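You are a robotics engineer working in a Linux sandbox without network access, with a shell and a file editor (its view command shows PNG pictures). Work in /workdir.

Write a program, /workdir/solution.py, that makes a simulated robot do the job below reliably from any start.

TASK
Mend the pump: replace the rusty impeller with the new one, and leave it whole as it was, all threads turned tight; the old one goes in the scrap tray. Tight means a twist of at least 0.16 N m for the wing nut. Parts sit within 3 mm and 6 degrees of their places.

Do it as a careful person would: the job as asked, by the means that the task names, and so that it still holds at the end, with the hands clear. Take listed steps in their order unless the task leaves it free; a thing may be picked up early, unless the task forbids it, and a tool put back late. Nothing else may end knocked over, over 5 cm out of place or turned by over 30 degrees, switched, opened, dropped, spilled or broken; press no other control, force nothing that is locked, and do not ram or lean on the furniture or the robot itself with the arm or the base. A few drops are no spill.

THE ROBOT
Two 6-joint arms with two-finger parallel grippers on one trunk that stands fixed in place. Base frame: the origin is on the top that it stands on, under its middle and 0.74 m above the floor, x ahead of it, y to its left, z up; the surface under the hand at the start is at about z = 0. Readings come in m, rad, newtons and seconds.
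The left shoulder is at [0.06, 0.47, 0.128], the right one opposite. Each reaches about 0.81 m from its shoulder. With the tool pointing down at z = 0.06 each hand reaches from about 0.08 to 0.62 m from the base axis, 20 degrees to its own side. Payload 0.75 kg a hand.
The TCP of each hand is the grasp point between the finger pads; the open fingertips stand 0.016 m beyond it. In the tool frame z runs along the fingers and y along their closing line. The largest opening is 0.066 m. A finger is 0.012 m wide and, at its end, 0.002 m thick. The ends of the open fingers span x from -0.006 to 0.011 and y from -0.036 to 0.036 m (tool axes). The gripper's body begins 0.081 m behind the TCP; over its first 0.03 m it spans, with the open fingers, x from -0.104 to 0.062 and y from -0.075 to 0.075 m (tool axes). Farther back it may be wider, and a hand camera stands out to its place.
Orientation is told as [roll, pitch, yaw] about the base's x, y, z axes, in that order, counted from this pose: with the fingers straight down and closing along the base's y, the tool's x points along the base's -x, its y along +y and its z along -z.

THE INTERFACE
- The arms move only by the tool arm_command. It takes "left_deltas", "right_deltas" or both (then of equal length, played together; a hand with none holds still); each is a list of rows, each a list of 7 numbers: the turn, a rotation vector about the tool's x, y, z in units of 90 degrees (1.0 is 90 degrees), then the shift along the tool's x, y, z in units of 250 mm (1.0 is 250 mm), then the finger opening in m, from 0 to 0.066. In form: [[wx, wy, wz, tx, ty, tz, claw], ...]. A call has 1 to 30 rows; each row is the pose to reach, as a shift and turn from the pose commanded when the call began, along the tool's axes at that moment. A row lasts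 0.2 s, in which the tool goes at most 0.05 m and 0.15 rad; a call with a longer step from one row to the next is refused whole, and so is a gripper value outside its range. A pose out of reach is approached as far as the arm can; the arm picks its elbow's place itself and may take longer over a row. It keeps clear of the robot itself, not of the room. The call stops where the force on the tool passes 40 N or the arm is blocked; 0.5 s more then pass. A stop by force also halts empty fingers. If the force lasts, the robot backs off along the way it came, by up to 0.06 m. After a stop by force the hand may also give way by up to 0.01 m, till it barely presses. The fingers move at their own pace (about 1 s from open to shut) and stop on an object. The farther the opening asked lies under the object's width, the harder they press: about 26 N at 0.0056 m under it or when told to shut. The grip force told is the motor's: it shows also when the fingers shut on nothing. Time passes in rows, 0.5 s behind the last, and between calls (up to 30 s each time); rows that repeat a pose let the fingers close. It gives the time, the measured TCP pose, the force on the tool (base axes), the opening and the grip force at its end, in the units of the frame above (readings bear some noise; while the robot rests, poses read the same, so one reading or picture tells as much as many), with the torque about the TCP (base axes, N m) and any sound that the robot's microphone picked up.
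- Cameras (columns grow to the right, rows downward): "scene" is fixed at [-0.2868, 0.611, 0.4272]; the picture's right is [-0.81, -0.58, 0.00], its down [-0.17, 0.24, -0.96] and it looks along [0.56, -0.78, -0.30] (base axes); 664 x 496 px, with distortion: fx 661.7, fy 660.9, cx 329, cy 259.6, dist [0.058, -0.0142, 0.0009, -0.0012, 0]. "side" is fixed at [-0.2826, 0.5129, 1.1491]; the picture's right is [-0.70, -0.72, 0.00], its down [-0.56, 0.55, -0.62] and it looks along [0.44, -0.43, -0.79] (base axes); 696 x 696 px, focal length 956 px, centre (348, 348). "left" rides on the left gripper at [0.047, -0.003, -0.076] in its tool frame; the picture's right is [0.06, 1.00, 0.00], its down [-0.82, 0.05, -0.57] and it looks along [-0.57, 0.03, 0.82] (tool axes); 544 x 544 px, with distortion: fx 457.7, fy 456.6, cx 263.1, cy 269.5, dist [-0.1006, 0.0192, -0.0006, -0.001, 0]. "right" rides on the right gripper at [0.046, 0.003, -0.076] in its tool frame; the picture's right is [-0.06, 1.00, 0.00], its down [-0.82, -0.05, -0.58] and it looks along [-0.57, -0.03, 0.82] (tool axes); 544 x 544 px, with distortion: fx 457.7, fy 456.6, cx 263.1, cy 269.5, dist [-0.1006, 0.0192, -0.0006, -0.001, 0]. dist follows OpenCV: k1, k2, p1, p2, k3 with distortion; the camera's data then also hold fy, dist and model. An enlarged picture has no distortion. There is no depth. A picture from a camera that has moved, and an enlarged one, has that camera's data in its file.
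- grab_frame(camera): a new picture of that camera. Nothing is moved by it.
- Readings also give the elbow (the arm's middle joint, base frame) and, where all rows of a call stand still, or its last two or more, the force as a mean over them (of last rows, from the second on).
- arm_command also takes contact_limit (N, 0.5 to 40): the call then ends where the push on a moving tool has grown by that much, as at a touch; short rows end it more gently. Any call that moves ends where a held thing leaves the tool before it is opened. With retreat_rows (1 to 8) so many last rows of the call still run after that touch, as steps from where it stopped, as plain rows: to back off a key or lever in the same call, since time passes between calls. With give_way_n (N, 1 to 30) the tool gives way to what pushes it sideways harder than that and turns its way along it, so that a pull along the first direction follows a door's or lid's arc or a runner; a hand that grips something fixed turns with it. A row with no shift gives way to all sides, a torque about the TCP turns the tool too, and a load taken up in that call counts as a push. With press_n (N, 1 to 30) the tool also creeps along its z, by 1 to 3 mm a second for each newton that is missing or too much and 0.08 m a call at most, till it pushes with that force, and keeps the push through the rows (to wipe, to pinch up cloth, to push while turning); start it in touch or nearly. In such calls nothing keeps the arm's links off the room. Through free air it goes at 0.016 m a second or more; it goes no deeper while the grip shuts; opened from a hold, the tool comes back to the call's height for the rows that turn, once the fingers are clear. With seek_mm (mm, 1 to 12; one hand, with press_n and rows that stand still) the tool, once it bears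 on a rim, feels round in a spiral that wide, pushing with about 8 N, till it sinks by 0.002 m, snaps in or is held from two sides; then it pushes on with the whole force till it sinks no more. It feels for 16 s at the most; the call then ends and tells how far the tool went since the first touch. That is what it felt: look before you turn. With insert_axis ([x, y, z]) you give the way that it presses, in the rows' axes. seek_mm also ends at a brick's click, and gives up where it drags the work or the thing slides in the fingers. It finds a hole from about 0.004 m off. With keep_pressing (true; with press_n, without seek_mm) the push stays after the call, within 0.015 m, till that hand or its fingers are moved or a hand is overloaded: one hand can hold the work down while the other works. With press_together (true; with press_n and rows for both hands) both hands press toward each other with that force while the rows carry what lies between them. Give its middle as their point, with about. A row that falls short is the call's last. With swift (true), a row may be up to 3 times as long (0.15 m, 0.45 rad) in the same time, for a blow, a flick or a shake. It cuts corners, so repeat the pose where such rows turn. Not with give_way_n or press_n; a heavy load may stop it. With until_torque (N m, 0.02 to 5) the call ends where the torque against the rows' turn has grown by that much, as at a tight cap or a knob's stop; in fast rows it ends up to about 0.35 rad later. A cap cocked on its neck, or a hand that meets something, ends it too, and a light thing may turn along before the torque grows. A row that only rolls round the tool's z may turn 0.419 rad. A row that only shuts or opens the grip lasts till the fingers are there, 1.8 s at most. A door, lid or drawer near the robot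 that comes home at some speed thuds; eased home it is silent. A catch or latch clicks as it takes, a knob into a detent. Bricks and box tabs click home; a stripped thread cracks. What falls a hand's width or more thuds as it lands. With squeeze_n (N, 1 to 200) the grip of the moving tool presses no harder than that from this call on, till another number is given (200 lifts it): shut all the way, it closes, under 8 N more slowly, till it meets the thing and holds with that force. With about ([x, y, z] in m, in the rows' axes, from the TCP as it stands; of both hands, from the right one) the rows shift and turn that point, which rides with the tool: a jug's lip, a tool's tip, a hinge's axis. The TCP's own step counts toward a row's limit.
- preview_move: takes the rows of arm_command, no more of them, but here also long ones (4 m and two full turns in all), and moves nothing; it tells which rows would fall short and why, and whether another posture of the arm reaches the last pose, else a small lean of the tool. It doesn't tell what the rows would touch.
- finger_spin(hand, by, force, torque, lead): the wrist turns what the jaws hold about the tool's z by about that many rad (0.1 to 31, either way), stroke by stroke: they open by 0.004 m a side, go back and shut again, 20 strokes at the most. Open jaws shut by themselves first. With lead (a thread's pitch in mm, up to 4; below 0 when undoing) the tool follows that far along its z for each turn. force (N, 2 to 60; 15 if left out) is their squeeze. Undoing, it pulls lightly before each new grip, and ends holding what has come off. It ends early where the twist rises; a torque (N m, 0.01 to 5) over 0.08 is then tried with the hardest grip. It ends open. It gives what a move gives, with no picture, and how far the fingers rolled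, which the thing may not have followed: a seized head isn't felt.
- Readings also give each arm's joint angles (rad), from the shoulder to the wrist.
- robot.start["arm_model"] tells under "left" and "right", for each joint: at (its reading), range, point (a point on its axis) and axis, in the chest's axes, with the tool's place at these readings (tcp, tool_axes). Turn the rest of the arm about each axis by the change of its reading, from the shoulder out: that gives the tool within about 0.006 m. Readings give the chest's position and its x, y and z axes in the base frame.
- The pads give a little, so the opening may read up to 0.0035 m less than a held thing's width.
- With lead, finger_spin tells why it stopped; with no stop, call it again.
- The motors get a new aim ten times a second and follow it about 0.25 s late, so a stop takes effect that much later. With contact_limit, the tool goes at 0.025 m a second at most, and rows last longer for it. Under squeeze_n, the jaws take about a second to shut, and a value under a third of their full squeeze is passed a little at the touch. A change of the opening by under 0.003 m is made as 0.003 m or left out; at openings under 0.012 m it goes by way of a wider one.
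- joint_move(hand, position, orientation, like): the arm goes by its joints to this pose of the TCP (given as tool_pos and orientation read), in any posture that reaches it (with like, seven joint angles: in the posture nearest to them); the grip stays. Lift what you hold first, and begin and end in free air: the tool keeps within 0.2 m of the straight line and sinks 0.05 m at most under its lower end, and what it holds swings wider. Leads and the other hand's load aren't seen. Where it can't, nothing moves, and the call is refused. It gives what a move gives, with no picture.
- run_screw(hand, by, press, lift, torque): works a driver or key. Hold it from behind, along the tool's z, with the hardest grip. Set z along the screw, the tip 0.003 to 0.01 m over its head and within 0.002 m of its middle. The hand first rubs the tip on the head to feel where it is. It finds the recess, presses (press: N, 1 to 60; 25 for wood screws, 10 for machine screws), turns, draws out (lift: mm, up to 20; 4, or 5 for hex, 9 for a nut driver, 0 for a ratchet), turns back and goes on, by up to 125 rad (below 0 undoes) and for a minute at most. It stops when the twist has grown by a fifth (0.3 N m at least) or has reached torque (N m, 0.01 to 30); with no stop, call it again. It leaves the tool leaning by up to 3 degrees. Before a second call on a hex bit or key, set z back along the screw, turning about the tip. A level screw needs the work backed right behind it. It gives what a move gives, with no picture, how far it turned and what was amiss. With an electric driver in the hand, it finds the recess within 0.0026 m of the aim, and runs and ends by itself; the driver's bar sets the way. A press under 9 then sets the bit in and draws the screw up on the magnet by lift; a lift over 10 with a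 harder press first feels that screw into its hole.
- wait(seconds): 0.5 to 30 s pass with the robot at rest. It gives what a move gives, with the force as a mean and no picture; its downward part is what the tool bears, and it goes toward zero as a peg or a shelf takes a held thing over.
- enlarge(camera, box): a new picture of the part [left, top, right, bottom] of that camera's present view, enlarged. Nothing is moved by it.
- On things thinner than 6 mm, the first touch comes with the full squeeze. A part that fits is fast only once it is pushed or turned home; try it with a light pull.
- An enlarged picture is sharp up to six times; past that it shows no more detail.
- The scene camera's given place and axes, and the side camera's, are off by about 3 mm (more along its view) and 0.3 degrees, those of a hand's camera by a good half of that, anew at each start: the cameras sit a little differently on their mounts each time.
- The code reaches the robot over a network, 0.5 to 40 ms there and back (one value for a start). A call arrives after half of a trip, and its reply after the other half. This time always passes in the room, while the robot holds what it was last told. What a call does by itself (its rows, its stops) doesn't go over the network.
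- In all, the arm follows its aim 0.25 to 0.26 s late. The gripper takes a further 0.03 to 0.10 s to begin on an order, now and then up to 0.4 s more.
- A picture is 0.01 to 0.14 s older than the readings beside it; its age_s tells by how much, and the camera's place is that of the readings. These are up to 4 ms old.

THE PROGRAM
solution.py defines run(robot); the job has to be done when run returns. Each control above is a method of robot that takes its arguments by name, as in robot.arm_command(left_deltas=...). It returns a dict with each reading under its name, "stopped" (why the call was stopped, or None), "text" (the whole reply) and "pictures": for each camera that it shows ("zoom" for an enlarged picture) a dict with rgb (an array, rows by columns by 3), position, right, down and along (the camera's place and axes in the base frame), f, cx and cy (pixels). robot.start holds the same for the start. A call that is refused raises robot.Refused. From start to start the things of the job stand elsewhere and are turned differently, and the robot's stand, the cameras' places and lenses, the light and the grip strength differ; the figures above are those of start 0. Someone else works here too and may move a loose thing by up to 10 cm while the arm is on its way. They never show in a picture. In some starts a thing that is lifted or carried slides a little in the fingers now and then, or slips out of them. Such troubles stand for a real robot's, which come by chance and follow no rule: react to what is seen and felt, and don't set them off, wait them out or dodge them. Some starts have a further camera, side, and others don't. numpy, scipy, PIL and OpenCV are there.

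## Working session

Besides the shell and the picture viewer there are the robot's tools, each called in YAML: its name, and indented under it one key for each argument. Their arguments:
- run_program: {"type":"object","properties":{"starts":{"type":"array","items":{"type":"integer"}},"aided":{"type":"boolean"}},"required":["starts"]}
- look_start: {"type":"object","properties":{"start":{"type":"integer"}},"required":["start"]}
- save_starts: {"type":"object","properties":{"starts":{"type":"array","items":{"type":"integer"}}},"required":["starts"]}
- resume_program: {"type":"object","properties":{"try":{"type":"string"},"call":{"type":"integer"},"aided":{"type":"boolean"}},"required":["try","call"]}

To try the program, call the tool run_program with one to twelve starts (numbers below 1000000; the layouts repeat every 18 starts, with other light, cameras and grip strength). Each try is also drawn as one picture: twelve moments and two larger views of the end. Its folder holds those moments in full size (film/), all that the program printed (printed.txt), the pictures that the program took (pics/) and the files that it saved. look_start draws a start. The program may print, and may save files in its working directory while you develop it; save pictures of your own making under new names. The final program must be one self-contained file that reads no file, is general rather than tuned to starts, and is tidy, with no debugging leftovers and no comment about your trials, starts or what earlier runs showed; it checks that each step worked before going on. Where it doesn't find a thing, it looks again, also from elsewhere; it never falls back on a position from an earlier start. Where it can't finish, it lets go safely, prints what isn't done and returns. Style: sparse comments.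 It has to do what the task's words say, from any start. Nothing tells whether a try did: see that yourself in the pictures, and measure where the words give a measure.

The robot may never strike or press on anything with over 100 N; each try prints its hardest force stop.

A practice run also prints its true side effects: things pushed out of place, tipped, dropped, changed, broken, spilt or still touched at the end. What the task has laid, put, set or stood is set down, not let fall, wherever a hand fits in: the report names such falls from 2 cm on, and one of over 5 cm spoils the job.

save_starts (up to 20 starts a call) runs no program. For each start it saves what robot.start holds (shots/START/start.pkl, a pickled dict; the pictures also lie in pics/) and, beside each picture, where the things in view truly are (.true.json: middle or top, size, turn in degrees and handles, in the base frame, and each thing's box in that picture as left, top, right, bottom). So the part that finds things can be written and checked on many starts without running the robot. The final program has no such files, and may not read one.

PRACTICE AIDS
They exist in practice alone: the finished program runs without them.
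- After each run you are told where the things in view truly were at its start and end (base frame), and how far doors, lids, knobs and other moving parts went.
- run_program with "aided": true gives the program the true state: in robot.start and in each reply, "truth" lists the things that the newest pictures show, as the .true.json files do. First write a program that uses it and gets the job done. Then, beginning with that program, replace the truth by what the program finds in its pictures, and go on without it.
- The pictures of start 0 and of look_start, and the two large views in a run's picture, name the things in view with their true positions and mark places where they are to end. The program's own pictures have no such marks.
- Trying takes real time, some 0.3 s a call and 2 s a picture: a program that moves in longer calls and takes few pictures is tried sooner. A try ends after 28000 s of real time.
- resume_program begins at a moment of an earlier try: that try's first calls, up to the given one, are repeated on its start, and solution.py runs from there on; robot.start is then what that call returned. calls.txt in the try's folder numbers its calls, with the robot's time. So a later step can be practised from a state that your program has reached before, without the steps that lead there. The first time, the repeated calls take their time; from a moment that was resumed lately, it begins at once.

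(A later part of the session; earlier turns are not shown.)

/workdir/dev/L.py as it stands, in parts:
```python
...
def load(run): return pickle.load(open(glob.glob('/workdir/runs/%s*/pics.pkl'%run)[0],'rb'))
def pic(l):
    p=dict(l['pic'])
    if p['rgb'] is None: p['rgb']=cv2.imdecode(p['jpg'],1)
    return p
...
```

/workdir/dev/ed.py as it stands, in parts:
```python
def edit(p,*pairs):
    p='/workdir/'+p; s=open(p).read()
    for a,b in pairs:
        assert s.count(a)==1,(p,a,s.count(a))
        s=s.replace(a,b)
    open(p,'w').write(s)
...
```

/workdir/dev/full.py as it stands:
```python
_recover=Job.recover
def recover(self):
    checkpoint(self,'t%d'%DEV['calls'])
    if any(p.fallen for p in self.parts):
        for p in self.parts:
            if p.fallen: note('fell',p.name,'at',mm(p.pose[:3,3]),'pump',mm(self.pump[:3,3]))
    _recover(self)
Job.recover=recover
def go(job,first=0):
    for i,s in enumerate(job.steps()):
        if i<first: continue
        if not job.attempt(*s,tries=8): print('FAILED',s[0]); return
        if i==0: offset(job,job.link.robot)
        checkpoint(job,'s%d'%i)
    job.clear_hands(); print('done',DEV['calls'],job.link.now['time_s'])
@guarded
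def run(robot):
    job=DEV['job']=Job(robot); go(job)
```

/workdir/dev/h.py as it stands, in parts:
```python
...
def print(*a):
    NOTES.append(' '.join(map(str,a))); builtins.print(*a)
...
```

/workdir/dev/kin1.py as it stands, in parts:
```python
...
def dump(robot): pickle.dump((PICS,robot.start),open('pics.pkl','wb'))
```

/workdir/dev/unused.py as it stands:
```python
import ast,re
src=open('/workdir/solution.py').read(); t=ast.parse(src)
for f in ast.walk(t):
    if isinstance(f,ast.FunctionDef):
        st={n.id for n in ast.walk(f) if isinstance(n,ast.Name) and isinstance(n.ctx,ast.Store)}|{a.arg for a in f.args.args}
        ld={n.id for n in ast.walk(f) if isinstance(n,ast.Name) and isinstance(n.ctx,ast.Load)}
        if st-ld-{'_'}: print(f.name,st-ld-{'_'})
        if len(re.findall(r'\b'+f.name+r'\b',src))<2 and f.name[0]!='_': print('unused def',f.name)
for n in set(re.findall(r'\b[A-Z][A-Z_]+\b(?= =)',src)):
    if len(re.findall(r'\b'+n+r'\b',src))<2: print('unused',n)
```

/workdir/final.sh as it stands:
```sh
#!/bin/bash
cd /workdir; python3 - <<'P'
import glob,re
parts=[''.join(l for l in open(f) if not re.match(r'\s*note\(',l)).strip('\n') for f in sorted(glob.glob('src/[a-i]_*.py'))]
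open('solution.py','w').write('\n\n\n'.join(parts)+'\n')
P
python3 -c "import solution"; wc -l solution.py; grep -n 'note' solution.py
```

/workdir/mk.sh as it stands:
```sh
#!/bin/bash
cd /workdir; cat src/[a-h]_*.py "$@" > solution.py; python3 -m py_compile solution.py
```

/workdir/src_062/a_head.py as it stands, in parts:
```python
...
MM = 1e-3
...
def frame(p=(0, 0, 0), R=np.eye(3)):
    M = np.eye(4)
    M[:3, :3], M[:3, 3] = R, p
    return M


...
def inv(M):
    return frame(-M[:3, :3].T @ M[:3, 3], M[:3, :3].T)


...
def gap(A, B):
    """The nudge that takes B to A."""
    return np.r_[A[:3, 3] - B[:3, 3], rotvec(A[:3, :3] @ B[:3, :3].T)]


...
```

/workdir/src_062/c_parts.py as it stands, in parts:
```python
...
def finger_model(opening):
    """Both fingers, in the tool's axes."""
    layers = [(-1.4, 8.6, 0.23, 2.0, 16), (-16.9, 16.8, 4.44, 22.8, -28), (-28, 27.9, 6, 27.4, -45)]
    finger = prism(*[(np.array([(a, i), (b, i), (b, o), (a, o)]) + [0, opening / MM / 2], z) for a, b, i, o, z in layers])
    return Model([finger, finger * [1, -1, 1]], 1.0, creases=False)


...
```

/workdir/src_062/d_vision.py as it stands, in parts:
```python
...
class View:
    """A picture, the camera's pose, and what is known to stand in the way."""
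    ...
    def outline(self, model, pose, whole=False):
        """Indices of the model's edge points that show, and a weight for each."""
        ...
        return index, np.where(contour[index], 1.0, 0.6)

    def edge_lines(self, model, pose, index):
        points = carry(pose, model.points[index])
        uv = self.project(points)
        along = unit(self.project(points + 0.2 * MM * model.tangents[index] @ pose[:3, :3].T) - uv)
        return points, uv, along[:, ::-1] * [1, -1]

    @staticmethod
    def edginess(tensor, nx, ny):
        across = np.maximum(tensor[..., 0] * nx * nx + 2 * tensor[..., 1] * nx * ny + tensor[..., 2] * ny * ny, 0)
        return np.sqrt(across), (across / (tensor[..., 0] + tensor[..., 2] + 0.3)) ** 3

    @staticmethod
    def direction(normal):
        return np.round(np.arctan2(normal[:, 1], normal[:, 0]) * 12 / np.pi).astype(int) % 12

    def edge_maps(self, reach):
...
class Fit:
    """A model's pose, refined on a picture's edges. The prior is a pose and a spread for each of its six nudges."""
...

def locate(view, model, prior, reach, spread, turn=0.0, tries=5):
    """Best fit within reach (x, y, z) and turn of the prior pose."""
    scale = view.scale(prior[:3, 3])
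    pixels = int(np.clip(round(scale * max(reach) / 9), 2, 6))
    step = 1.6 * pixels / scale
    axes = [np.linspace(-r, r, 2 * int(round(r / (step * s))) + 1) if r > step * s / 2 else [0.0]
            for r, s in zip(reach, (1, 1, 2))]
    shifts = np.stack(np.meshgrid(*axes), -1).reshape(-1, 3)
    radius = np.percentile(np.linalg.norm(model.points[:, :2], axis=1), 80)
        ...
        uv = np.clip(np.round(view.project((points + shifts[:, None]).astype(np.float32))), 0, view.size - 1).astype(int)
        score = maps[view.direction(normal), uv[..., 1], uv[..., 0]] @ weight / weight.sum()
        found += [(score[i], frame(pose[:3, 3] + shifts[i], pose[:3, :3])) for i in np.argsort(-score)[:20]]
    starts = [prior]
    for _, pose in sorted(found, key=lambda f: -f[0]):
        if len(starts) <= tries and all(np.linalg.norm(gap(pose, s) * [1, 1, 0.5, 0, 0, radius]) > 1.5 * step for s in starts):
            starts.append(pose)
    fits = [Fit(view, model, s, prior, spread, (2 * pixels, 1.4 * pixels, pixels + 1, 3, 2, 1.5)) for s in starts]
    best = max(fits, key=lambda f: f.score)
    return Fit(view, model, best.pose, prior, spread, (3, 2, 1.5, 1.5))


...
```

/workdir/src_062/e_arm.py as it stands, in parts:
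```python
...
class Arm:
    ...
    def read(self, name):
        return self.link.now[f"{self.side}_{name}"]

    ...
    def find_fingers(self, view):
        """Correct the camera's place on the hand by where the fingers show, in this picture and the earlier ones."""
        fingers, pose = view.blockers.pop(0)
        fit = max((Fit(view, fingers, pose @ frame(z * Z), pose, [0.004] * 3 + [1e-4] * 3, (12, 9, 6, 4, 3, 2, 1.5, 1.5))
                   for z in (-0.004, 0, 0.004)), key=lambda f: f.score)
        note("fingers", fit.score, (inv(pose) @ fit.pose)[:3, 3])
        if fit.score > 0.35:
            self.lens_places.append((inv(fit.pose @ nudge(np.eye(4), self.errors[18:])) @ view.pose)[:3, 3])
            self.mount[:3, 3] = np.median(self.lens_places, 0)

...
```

View /workdir/v/right.png

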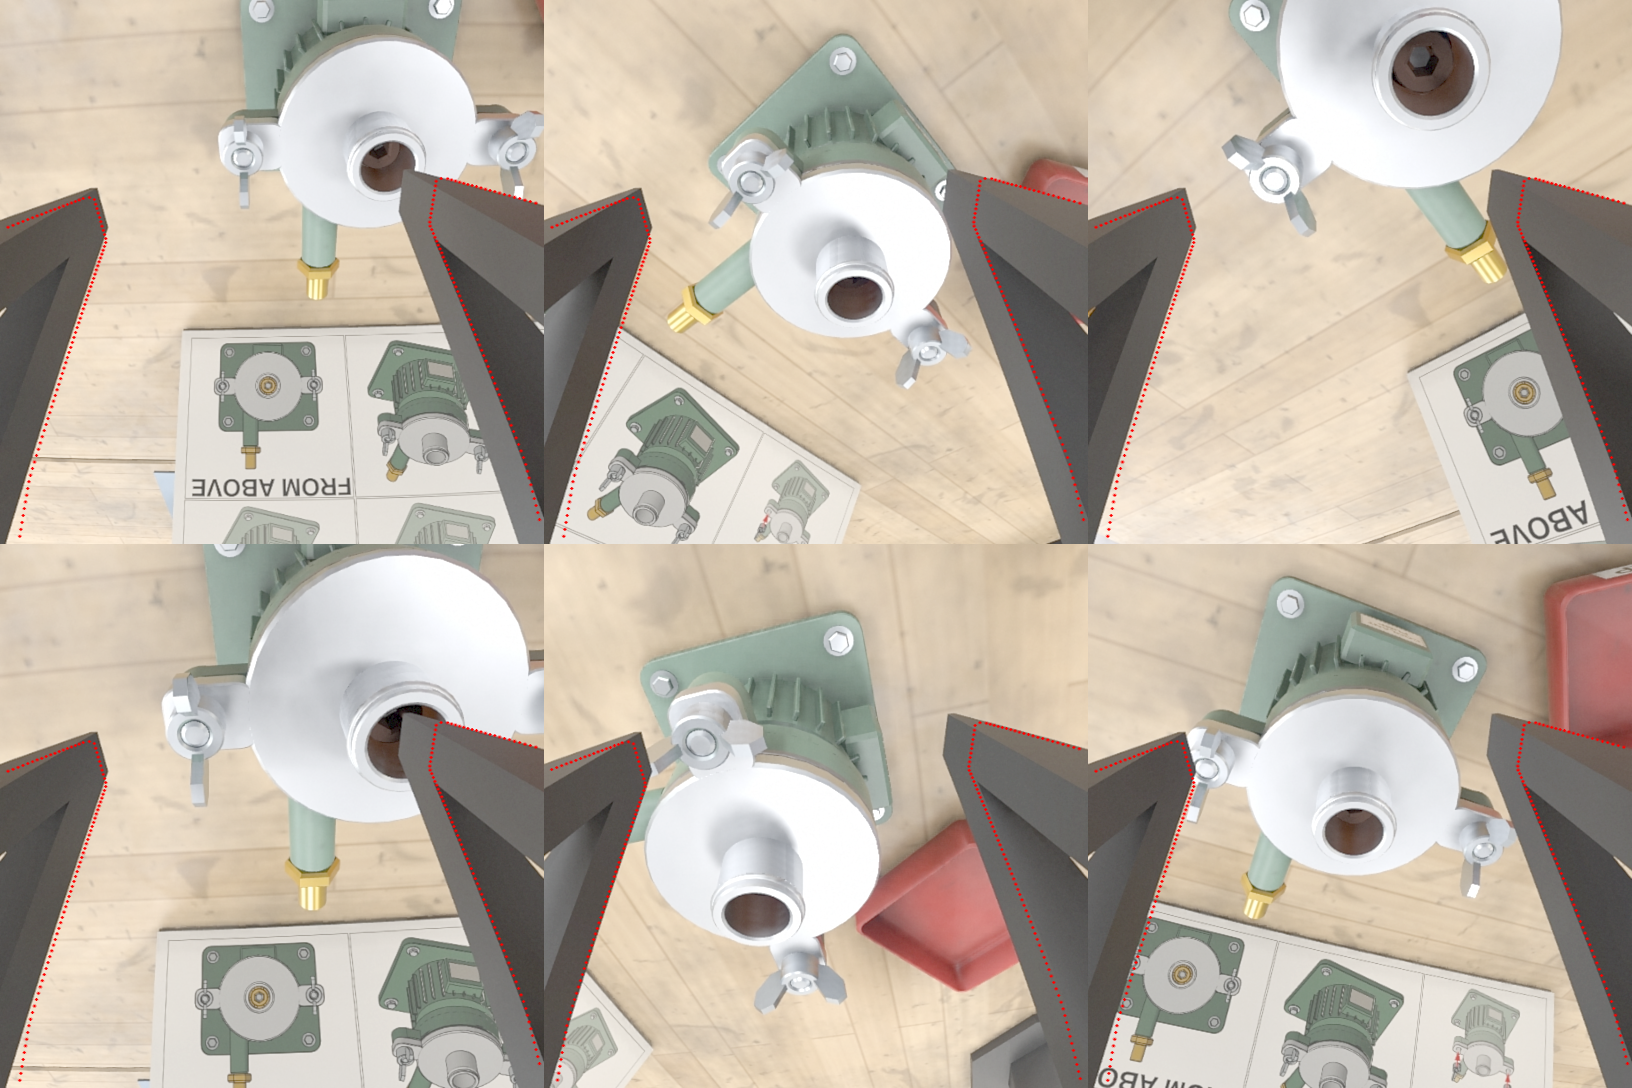

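```bash
cd /workdir && nproc && cat > dev/t34.py <<'P'
exec(open('dev/L.py').read())
from multiprocessing import Pool
cv2.setNumThreads(1)
R=(12,9,6,4,3,2,1.5,1.5); S=[0.004]*3+[1e-4]*3
def one(path):
    try: L,k=pickle.load(open(path,'rb'))
    except Exception: return []
    if not L or not isinstance(L[0],dict) or L[0].get('n',99)>8: return []
    res=[]
    for side in ('left','right'):
        ls=[l for l in L if l['h']==side and 'cam' in l and l['w']>0.06][:5]
        if len(ls)<5: continue
        rel0=inv(ls[0]['tool'])@ls[0]['cam']; rows=[]
        for l in ls:
            v=View(pic(l),l['tool']@rel0); f=finger_model(l['w']); P=l['tool']
            old=max((Fit(v,f,P@frame(z*Z),P,S,R) for z in (-.004,0,.004)),key=lambda f:f.score)
            t=time.time(); new=locate(v,f,P,(.006,.006,.008),S,tries=8); t1=time.time()-t
            t=time.time(); grid=max((Fit(v,f,P@frame(np.array(d)*MM),P,S,R) for d in itertools.product((-3,0,3),(-3,0,3),(-4,0,4))),key=lambda f:f.score); t2=time.time()-t
            rows.append([[x.score,*(inv(P)@x.pose)[:3,3]/MM] for x in (old,new,grid)])
        res.append((path.split('/')[1],side,np.array(rows),t1,t2))
    return res
paths=sorted(p for p in glob.glob('runs/0[3-6]*/pics.pkl'))
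with Pool(4) as p: out=[r for rs in p.imap(one,paths) for r in rs]
pickle.dump(out,open('dev/t34.pkl','wb'))
print(len(out),np.mean([o[3] for o in out]),np.mean([o[4] for o in out]))
for name,side,rows,_,_ in out:
    med=np.median(rows,0); dev=np.abs(rows-med)[...,1:].max((0,2))
    if np.abs(med[:,1:]-med[2,1:]).max()>0.7 or dev.max()>1.2 or med[:,0].min()<0.48: print(name,side,med.round(2).tolist(),dev.round(1))
med=np.array([np.median(o[2],0) for o in out])
for i in range(3): print(i,'score',np.percentile(med[:,i,0],[0,5,50,100]),'mean',med[:,i,1:].mean(0),'sd',med[:,i,1:].std(0),'max',np.abs(med[:,i,1:]).max(0))
P
OMP_NUM_THREADS=1 timeout 570 python3 dev/t34.py
```

```text
2
209 0.20223858596035169 0.5439029606905851
034_start6 right [[0.51, 0.02, 0.02, -0.25], [0.52, 0.02, 0.02, -0.25], [0.52, 0.02, 0.02, -0.25]] [0.2 9.4 9.4]
039_start6 right [[0.52, 0.04, 0.01, -0.24], [0.52, 0.1, 0.02, -0.2], [0.52, 0.1, 0.02, -0.2]] [0.3 9.4 9.4]
044_start13 left [[0.54, 0.11, -0.04, -0.29], [0.54, 0.11, -0.04, -0.29], [0.54, 0.11, -0.03, -0.29]] [ 0.1  0.1 12.4]
047_start6 right [[0.52, 0.04, 0.01, -0.25], [0.53, 0.1, 0.02, -0.25], [0.53, 0.15, 0.02, -0.15]] [0.3 9.3 9.4]
048_start32 right [[0.52, 0.05, -0.0, -0.26], [0.54, 3.64, 2.86, -9.5], [0.54, 3.64, 2.86, -9.5]] [0.1 9.3 9.3]
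049_start6 right [[0.52, 0.02, 0.02, -0.31], [0.53, 0.02, 0.02, -0.31], [0.53, 0.02, 0.03, -0.31]] [0.2 9.4 9.4]
051_start53 right [[0.51, 0.2, 0.06, 0.2], [0.52, 0.23, 0.07, -0.49], [0.52, 0.23, 0.07, -0.48]] [0.7 8.8 8.8]
052_start44 right [[0.63, 2.7, 1.76, 1.7], [0.64, 2.71, 1.76, 1.74], [0.64, 2.71, 1.76, 1.74]] [6.4 0.  0. ]
052_start53 right [[0.52, -1.28, -0.44, 2.39], [0.52, -1.25, -0.43, 1.68], [0.52, -1.25, -0.43, 1.68]] [0.7 8.8 8.8]
052_start60 left [[0.67, 2.55, -1.08, -1.77], [0.67, 2.55, -1.07, -1.73], [0.67, 2.55, -1.08, -1.73]] [3.3 0.1 0.1]
052_start66 right [[0.49, -1.55, -0.06, 0.19], [0.51, 1.91, 2.78, -9.37], [0.51, 1.91, 2.78, -9.37]] [1.  8.7 9.6]
055_start110 left [[0.59, 2.19, -1.17, -3.51], [0.62, 2.2, -1.2, -3.62], [0.63, 2.2, -1.2, -3.62]] [6.1 0.1 0.1]
056_start109 right [[0.55, -0.27, 1.1, -2.05], [0.55, -0.26, 1.11, -2.05], [0.55, -0.26, 1.11, -2.05]] [0.1 9.  9. ]
056_start120 right [[0.47, 1.21, -1.4, 1.5], [0.49, 1.24, -1.38, 1.5], [0.48, 1.22, -1.4, 1.5]] [0.9 9.5 9.5]
061_start215 left [[0.64, 2.68, -0.91, -1.21], [0.63, 2.68, -0.91, -1.21], [0.64, 2.68, -0.91, -1.21]] [4.  0.1 0.1]
061_start240 right [[0.54, -0.2, 1.3, 0.63], [0.55, 3.38, 4.15, -8.69], [0.55, 3.38, 4.15, -8.69]] [0.  9.4 9.4]
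061_start254 right [[0.52, -1.39, -1.09, 2.96], [0.52, -1.39, -1.08, 2.96], [0.52, -1.32, -1.07, 2.81]] [0.3 0.3 8.9]
067_start313 right [[0.5, 1.7, -0.51, -9.6], [0.65, -1.63, -3.37, -1.27], [0.65, -1.64, -3.37, -1.27]] [0.1 0.  0. ]
0 score [0.472 0.523 0.618 0.695] mean [ 0.037 -0.002 -0.143] sd [0.929 0.663 1.454] max [3.659 2.534 9.601]
1 score [0.486 0.526 0.62  0.695] mean [ 0.073  0.026 -0.244] sd [0.99  0.801 1.688] max [3.659 4.148 9.495]
2 score [0.484 0.525 0.62  0.695] mean [ 0.073  0.026 -0.244] sd [0.99  0.801 1.685] max [3.659 4.148 9.496]
```

```bash
cd /workdir && cat > dev/t35.py <<'P'
exec(open('dev/L.py').read())
from multiprocessing import Pool
cv2.setNumThreads(1)
R=(12,9,6,4,3,2,1.5,1.5); S=[0.004]*3+[1e-4]*3
def contrast(self, model, pose):
    _, uv, normal = self.edge_lines(model, pose, self.outline(model, pose)[0])
    grid = (uv[:, None] + [[-3], [3]] * normal[:, None]).astype(np.float32)
    return np.abs(np.diff(cv2.remap(self.lab[..., 0], grid[..., 0], grid[..., 1], cv2.INTER_LINEAR))).mean()
def one(path):
    try: L,k=pickle.load(open(path,'rb'))
    except Exception: return []
    if not L or not isinstance(L[0],dict) or L[0].get('n',99)>8: return []
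    res=[]
    for side in ('left','right'):
        ls=[l for l in L if l['h']==side and 'cam' in l and l['w']>0.06][:5]
        if len(ls)<5: continue
        rel0=inv(ls[0]['tool'])@ls[0]['cam']; rows=[]
        for l in ls:
            v=View(pic(l),l['tool']@rel0); f=finger_model(l['w']); P=l['tool']
            fits=[Fit(v,f,P@frame(np.array(d)*MM),P,S,R) for d in itertools.product((-3,0,3),(-3,0,3),(-4,0,4))]
            rows.append([[x.score,contrast(v,f,x.pose),*(inv(P)@x.pose)[:3,3]/MM] for x in fits])
        res.append((path.split('/')[1],side,np.array(rows)))
    return res
paths=sorted(p for p in glob.glob('runs/0[3-6]*/pics.pkl'))
with Pool(2) as p: out=[r for rs in p.imap(one,paths) for r in rs]
pickle.dump(out,open('dev/t35.pkl','wb'))
P
OMP_NUM_THREADS=1 timeout 570 python3 dev/t35.py; cat > dev/t36.py <<'P'
import pickle,numpy as np
np.set_printoptions(suppress=True,precision=2,linewidth=200)
out=pickle.load(open('dev/t35.pkl','rb'))
for nm,key in (('score',lambda r:r[...,0]),('contrast',lambda r:r[...,1]),('product',lambda r:r[...,0]*r[...,1])):
    dev=[];mar=[];meds=[];hits=[];sc=[]
    for name,side,rows in out:
        K=key(rows); best=rows[np.arange(5),K.argmax(1)]; med=np.median(best,0); meds.append(med); sc+=list(best[:,0])
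        dev.append(np.abs(best[:,2:]-med[2:]).max())
        far=np.linalg.norm(rows[...,2:]-med[2:],axis=-1)>2.5; hits.append((np.linalg.norm(rows[...,2:]-med[2:],axis=-1)<0.7).sum(1).min())
        mar.append((np.where(far,K,0).max(1)/np.where(~far,K,1e-9).max(1)).max())
    meds=np.array(meds)
    print(nm,'dev',np.sort(dev)[-6:],'wrong/right',np.sort(mar)[-6:],'max offset',np.abs(meds[:,2:]).max(0),'hits',np.sort(hits)[:6],'score',np.sort(sc)[:4])
print([ (o[0],o[1],m) for o,m in zip(out,meds) if '313' in o[0]])
P
python3 dev/t36.py
```

```text
score dev [ 9.4   9.41  9.42  9.54  9.64 12.39] wrong/right [1.05e+00 1.06e+00 1.08e+00 1.32e+00 5.16e+08 5.62e+08] max offset [3.66 4.15 9.5 ] hits [0 0 0 0 1 1] score [0.47 0.47 0.48 0.48]
contrast dev [0.59 0.63 0.68 0.71 0.82 0.83] wrong/right [0.9  0.91 0.91 0.91 0.93 0.94] max offset [3.66 3.37 5.22] hits [0 0 1 1 5 5] score [0.29 0.32 0.43 0.45]
product dev [0.56 0.58 0.63 0.68 0.71 0.96] wrong/right [0.84 0.86 0.87 0.88 0.9  0.91] max offset [3.66 3.37 5.22] hits [0 0 1 1 5 5] score [0.47 0.47 0.47 0.47]
[('067_start313', 'left', array([ 0.63, 36.56, -0.3 ,  1.83, -1.21])), ('067_start313', 'right', array([ 0.65, 42.21, -1.64, -3.37, -1.27]))]
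```

```bash
cd /workdir && cat dev/ed.py; python3 - <<'P'
import re
p='src/d_vision.py'; s=open(p).read()
s=s.replace('''    @staticmethod
    def edginess(''','''    def contrast(self, model, pose):
        """How much the lightness changes across the model's outline."""
        _, uv, normal = self.edge_lines(model, pose, self.outline(model, pose)[0])
        grid = (uv[:, None] + [[-3], [3]] * normal[:, None]).astype(np.float32)
        return np.abs(np.diff(cv2.remap(self.lab[..., 0], grid[..., 0], grid[..., 1], cv2.INTER_LINEAR))).mean()

    @staticmethod
    def edginess(''')
s=s.replace("def locate(view, model, prior, reach, spread, turn=0.0, tries=5):","def locate(view, model, prior, reach, spread, turn=0.0, tries=5, merit=lambda fit: fit.score):")
s=s.replace('''    best = max(fits, key=lambda f: f.score)
    return Fit(view, model, best.pose, prior, spread, (3, 2, 1.5, 1.5))''','''    return Fit(view, model, max(fits, key=merit).pose, prior, spread, (3, 2, 1.5, 1.5))''')
open(p,'w').write(s)
P
cat > dev/t37.py <<'P'
exec(open('dev/L.py').read())
from multiprocessing import Pool
cv2.setNumThreads(1)
R=(12,9,6,4,3,2,1.5,1.5); S=[0.004]*3+[1e-4]*3
REF={}
for name,side,rows in pickle.load(open('dev/t35.pkl','rb')):
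    REF[name,side]=np.median(rows[np.arange(5),(rows[...,0]*rows[...,1]).argmax(1)],0)[2:]*MM
def one(name):
    L,k=pickle.load(open('runs/%s/pics.pkl'%name,'rb')); res=[]; rng=np.random.default_rng(abs(hash(name))%1000)
    for side in ('left','right'):
        if (name,side) not in REF: continue
        ls=[l for l in L if l['h']==side and 'cam' in l and l['w']>0.06][:5]
        rel0=inv(ls[0]['tool'])@ls[0]['cam']
        for l in ls[:5:2]:
            v=View(pic(l),l['tool']@rel0); f=finger_model(l['w']); T=l['tool']@frame(REF[name,side]); d=np.clip(rng.normal(size=3)*[2.5,2.5,3.5],[-6.5,-6.5,-9],[6.5,6.5,9])*MM; P=T@frame(d)
            merit=lambda fit: fit.score and fit.score*v.contrast(f,fit.pose)
            row=[]
            t=time.time(); a=locate(v,f,P,(.007,.007,.01),S,tries=12,merit=merit); t1=time.time()-t
            t=time.time(); b=max((Fit(v,f,P@frame(np.array(e)*MM),P,S,R) for e in itertools.product((-4.5,-1.5,1.5,4.5),(-4.5,-1.5,1.5,4.5),(-5,0,5))),key=merit); t2=time.time()-t
            res.append((name,side,d/MM,[np.linalg.norm(gap(x.pose,T)[:3])/MM for x in (a,b)],a.score,t1,t2))
    return res
with Pool(2) as p: out=[r for rs in p.imap(one,sorted({n for n,_ in REF})) for r in rs]
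E=np.array([o[3] for o in out]); print(len(out),'bad>1.2',(E>1.2).sum(0),'bad>2.5',(E>2.5).sum(0),np.mean([o[5:] for o in out],0))
for o in out:
    if max(o[3])>1.2: print(o[:2],o[2].round(1),np.round(o[3],1),round(o[4],2))
P
OMP_NUM_THREADS=1 timeout 575 python3 dev/t37.py
```

```text
def edit(p,*pairs):
    p='/workdir/'+p; s=open(p).read()
    for a,b in pairs:
        assert s.count(a)==1,(p,a,s.count(a))
        s=s.replace(a,b)
    open(p,'w').write(s)
def between(p,a,b,new):
    p='/workdir/'+p; s=open(p).read(); assert s.count(a)==1,(a,s.count(a)); i=s.index(a); j=len(s) if b is None else s.index(b,i)
    open(p,'w').write(s[:i]+new+s[j:])
627 bad>1.2 [0 0] bad>2.5 [0 0] [0.118 0.495]
```

```bash
cd /workdir && python3 - <<'P'
exec(open('dev/ed.py').read())
edit('src/e_arm.py',('''        fit = max((Fit(view, fingers, pose @ frame(z * Z), pose, [0.004] * 3 + [1e-4] * 3, (12, 9, 6, 4, 3, 2, 1.5, 1.5))
                   for z in (-0.004, 0, 0.004)), key=lambda f: f.score)
''','''        # Contrast tells the fingers' outline from the edges of their cut-outs, which run alike.
        fit = locate(view, fingers, pose, (.007, .007, .01), [0.004] * 3 + [1e-4] * 3, tries=12,
                     merit=lambda f: f.score and f.score * view.contrast(fingers, f.pose))
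'''))
P
diff -r src_062 src; ./mk.sh dev/h.py dev/full.py && python3 -c "import solution; print('ok')"
```

```text
diff -r src_062/d_vision.py src/d_vision.py
107a108,113
>     def contrast(self, model, pose):
>         """How much the lightness changes across the model's outline."""
>         _, uv, normal = self.edge_lines(model, pose, self.outline(model, pose)[0])
>         grid = (uv[:, None] + [[-3], [3]] * normal[:, None]).astype(np.float32)
>         return np.abs(np.diff(cv2.remap(self.lab[..., 0], grid[..., 0], grid[..., 1], cv2.INTER_LINEAR))).mean()
> 
173c179
< def locate(view, model, prior, reach, spread, turn=0.0, tries=5):
---
> def locate(view, model, prior, reach, spread, turn=0.0, tries=5, merit=lambda fit: fit.score):
201,202c207
<     best = max(fits, key=lambda f: f.score)
<     return Fit(view, model, best.pose, prior, spread, (3, 2, 1.5, 1.5))
---
>     return Fit(view, model, max(fits, key=merit).pose, prior, spread, (3, 2, 1.5, 1.5))
diff -r src_062/e_arm.py src/e_arm.py
210,211c210,212
<         fit = max((Fit(view, fingers, pose @ frame(z * Z), pose, [0.004] * 3 + [1e-4] * 3, (12, 9, 6, 4, 3, 2, 1.5, 1.5))
<                    for z in (-0.004, 0, 0.004)), key=lambda f: f.score)
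---
>         # Contrast tells the fingers' outline from the edges of their cut-outs, which run alike.
>         fit = locate(view, fingers, pose, (.007, .007, .01), [0.004] * 3 + [1e-4] * 3, tries=12,
>                      merit=lambda f: f.score and f.score * view.contrast(fingers, f.pose))
ok
```

run_program:
  starts: [313,66,240,32,110,323]
  aided: true

```text
start 313: the program ran to its end; ended at 1035 s after 811 calls; force stops 0; side effects: none; picture: runs/068_start313/film.png
truly, at the start (base frame, m): new impeller middle [0.264, -0.213, 0.014], turned -18.0 degrees; pump cover middle [0.26, 0.047, 0.109], turned -90.0 degrees; wing nut middle [0.26, 0.105, 0.113], turned -90.0 degrees; wing nut middle [0.26, -0.011, 0.113], turned -90.0 degrees; rusty impeller middle [0.26, 0.047, 0.094], turned -90.0 degrees; scrap top [0.168, 0.194, 0.004], turned -55.0 degrees; scrap tray middle [0.168, 0.194, 0.014], turned -55.0 degrees; pump leaflet middle [0.565, 0.125, 0.133], turned -90.0 degrees
truly, at the end (base frame, m): new impeller middle [0.26, 0.047, 0.094], turned -31.0 degrees; pump cover middle [0.26, 0.047, 0.109], turned -90.0 degrees; wing nut middle [0.26, 0.105, 0.113], turned -65.0 degrees; wing nut middle [0.26, -0.011, 0.113], turned 36.0 degrees; rusty impeller middle [0.169, 0.19, 0.018], turned -99.0 degrees; scrap top [0.168, 0.194, 0.004], turned -55.0 degrees; scrap tray middle [0.168, 0.194, 0.014], turned -55.0 degrees; pump leaflet middle [0.565, 0.125, 0.133], turned -90.0 degrees
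done 811 1034.7

start 66: the program ran to its end; ended at 992 s after 772 calls; force stops 0; side effects: none; picture: runs/068_start66/film.png
truly, at the start (base frame, m): new impeller middle [0.332, -0.186, 0.014], turned -106.0 degrees; pump cover middle [0.26, 0.047, 0.109], turned -90.0 degrees; wing nut middle [0.26, 0.105, 0.113], turned -90.0 degrees; wing nut middle [0.26, -0.011, 0.113], turned -90.0 degrees; rusty impeller middle [0.26, 0.047, 0.094], turned -90.0 degrees; scrap top [0.21, 0.21, 0.004], turned 153.0 degrees; pump leaflet middle [0.524, 0.171, 0.133], turned -80.0 degrees; scrap tray middle [0.21, 0.21, 0.014], turned 153.0 degrees
truly, at the end (base frame, m): new impeller middle [0.26, 0.047, 0.094], turned -150.0 degrees; pump cover middle [0.26, 0.047, 0.109], turned -90.0 degrees; wing nut middle [0.26, 0.105, 0.113], turned -89.0 degrees; wing nut middle [0.26, -0.011, 0.113], turned 39.0 degrees; rusty impeller middle [0.211, 0.211, 0.018], turned -85.0 degrees; scrap top [0.21, 0.21, 0.004], turned 153.0 degrees; scrap tray middle [0.21, 0.21, 0.014], turned 153.0 degrees; pump leaflet middle [0.524, 0.171, 0.133], turned -80.0 degrees
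done 772 992.5

start 240: the program ran to its end; ended at 960 s after 738 calls; force stops 0; side effects: none; picture: runs/068_start240/film.png
truly, at the start (base frame, m): new impeller middle [0.426, -0.166, 0.014], turned 174.0 degrees; pump cover middle [0.26, 0.047, 0.109], turned -90.0 degrees; wing nut middle [0.26, 0.105, 0.113], turned -90.0 degrees; wing nut middle [0.26, -0.011, 0.113], turned -90.0 degrees; scrap top [0.261, 0.18, 0.004], turned 156.0 degrees; pump leaflet middle [0.48, 0.173, 0.133], turned -81.0 degrees; scrap tray middle [0.261, 0.18, 0.014], turned 156.0 degrees
truly, at the end (base frame, m): new impeller middle [0.26, 0.047, 0.094], turned 149.0 degrees; pump cover middle [0.26, 0.047, 0.109], turned -90.0 degrees; wing nut middle [0.26, 0.105, 0.113], turned -84.0 degrees; wing nut middle [0.26, -0.011, 0.113], turned 18.0 degrees; rusty impeller middle [0.261, 0.18, 0.018], turned -115.0 degrees; scrap top [0.261, 0.18, 0.004], turned 156.0 degrees; scrap tray middle [0.261, 0.18, 0.014], turned 156.0 degrees; pump leaflet middle [0.48, 0.173, 0.133], turned -81.0 degrees
done 738 960.1

start 32: the program ran to its end; ended at 1013 s after 785 calls; force stops 0; side effects: none; picture: runs/068_start32/film.png
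truly, at the start (base frame, m): new impeller middle [0.171, -0.005, 0.014], turned 34.0 degrees; pump cover middle [0.26, -0.053, 0.109], turned -90.0 degrees; wing nut middle [0.26, 0.005, 0.113], turned -90.0 degrees; wing nut middle [0.26, -0.111, 0.113], turned -90.0 degrees; rusty impeller middle [0.26, -0.053, 0.094], turned -90.0 degrees; scrap top [0.242, 0.119, 0.004], turned -101.0 degrees; scrap tray middle [0.242, 0.119, 0.014], turned -101.0 degrees; pump leaflet middle [0.537, 0.046, 0.133], turned -89.0 degrees
truly, at the end (base frame, m): new impeller middle [0.26, -0.053, 0.094], turned 90.0 degrees; pump cover middle [0.259, -0.053, 0.109], turned -90.0 degrees; wing nut middle [0.26, 0.005, 0.113], turned -71.0 degrees; wing nut middle [0.26, -0.111, 0.113], turned 32.0 degrees; rusty impeller middle [0.242, 0.116, 0.018], turned -21.0 degrees; scrap top [0.242, 0.119, 0.004], turned -101.0 degrees; scrap tray middle [0.242, 0.119, 0.014], turned -101.0 degrees; tool battery middle [0.28, 0.74, 0.168], turned -90.0 degrees
done 785 1013.4

start 110: the program ran to its end; ended at 1008 s after 784 calls; force stops 0; side effects: none; picture: runs/068_start110/film.png
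truly, at the start (base frame, m): new impeller middle [0.282, -0.158, 0.014], turned 107.0 degrees; pump cover middle [0.26, -0.053, 0.109], turned -90.0 degrees; wing nut middle [0.26, 0.005, 0.113], turned -90.0 degrees; wing nut middle [0.26, -0.111, 0.113], turned -90.0 degrees; rusty impeller middle [0.26, -0.053, 0.094], turned -90.0 degrees; scrap top [0.171, 0.138, 0.004], turned -105.0 degrees; pump leaflet middle [0.477, -0.063, 0.133], turned -101.0 degrees; scrap tray middle [0.171, 0.138, 0.014], turned -105.0 degrees
truly, at the end (base frame, m): new impeller middle [0.26, -0.053, 0.094], turned 29.0 degrees; pump cover middle [0.259, -0.053, 0.109], turned -90.0 degrees; wing nut middle [0.26, 0.005, 0.113], turned -70.0 degrees; wing nut middle [0.26, -0.111, 0.113], turned 33.0 degrees; rusty impeller middle [0.173, 0.134, 0.018], turned -79.0 degrees; scrap top [0.171, 0.138, 0.004], turned -105.0 degrees; scrap tray middle [0.171, 0.138, 0.014], turned -105.0 degrees; tool battery middle [0.28, 0.74, 0.168], turned -90.0 degrees; pump leaflet middle [0.477, -0.063, 0.133], turned -101.0 degrees
done 784 1008.3

start 323: the program ran to its end; ended at 1080 s after 835 calls; force stops 0; side effects: none; picture: runs/068_start323/film.png
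truly, at the start (base frame, m): new impeller middle [0.202, -0.237, 0.014], turned -44.0 degrees; pump cover middle [0.16, 0.047, 0.109], turned -90.0 degrees; wing nut middle [0.16, 0.105, 0.113], turned -90.0 degrees; wing nut middle [0.16, -0.011, 0.113], turned -90.0 degrees; scrap top [0.164, 0.281, 0.004], turned -76.0 degrees; pump leaflet middle [0.383, 0.071, 0.133], turned -90.0 degrees; scrap tray middle [0.164, 0.281, 0.014], turned -76.0 degrees
truly, at the end (base frame, m): new impeller middle [0.16, 0.047, 0.094], turned -31.0 degrees; pump cover middle [0.16, 0.047, 0.109], turned -90.0 degrees; wing nut middle [0.16, 0.105, 0.113], turned -93.0 degrees; wing nut middle [0.16, -0.011, 0.113], turned 38.0 degrees; rusty impeller middle [0.164, 0.28, 0.018], turned -103.0 degrees; scrap top [0.164, 0.281, 0.004], turned -76.0 degrees; scrap tray middle [0.164, 0.281, 0.014], turned -76.0 degrees; pump leaflet middle [0.383, 0.071, 0.133], turned -90.0 degrees
[127] STOP stopped in row 13 (left hand): the held thing left the tool; the comma
While trying to take off the left wing nut: the left wing nut slipped out of the fingers
[361] STOP stopped in row 2 (left hand): the held thing left the tool; the comman
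While trying to put the rusty impeller in the scrap tray: the rusty impeller slipped out of the fingers
done 835 1079.6
```

```bash
cd /workdir; ./final.sh; python3 dev/unused.py; awk 'length>140' solution.py | wc -l; rm -rf src_068; cp -r src src_068; cp solution.py dev/sol_068.py; grep -h "fingers 0" runs/068_start313/notes.txt | tail -5; python3 -c "import solution; print(solution.run)"
```

```text
1813 solution.py
0
[17] fingers 0.6471 [-1.6 -3.4 -1.3]
[19] fingers 0.6388 [0. 0. 0.]
[21] fingers 0.6537 [-0.1 -0.   0.1]
[23] fingers 0.6444 [-0.1  0.   0. ]
[25] fingers 0.6593 [-0.   0.   0.1]
<function run at 0x7f9572c1e840>
```

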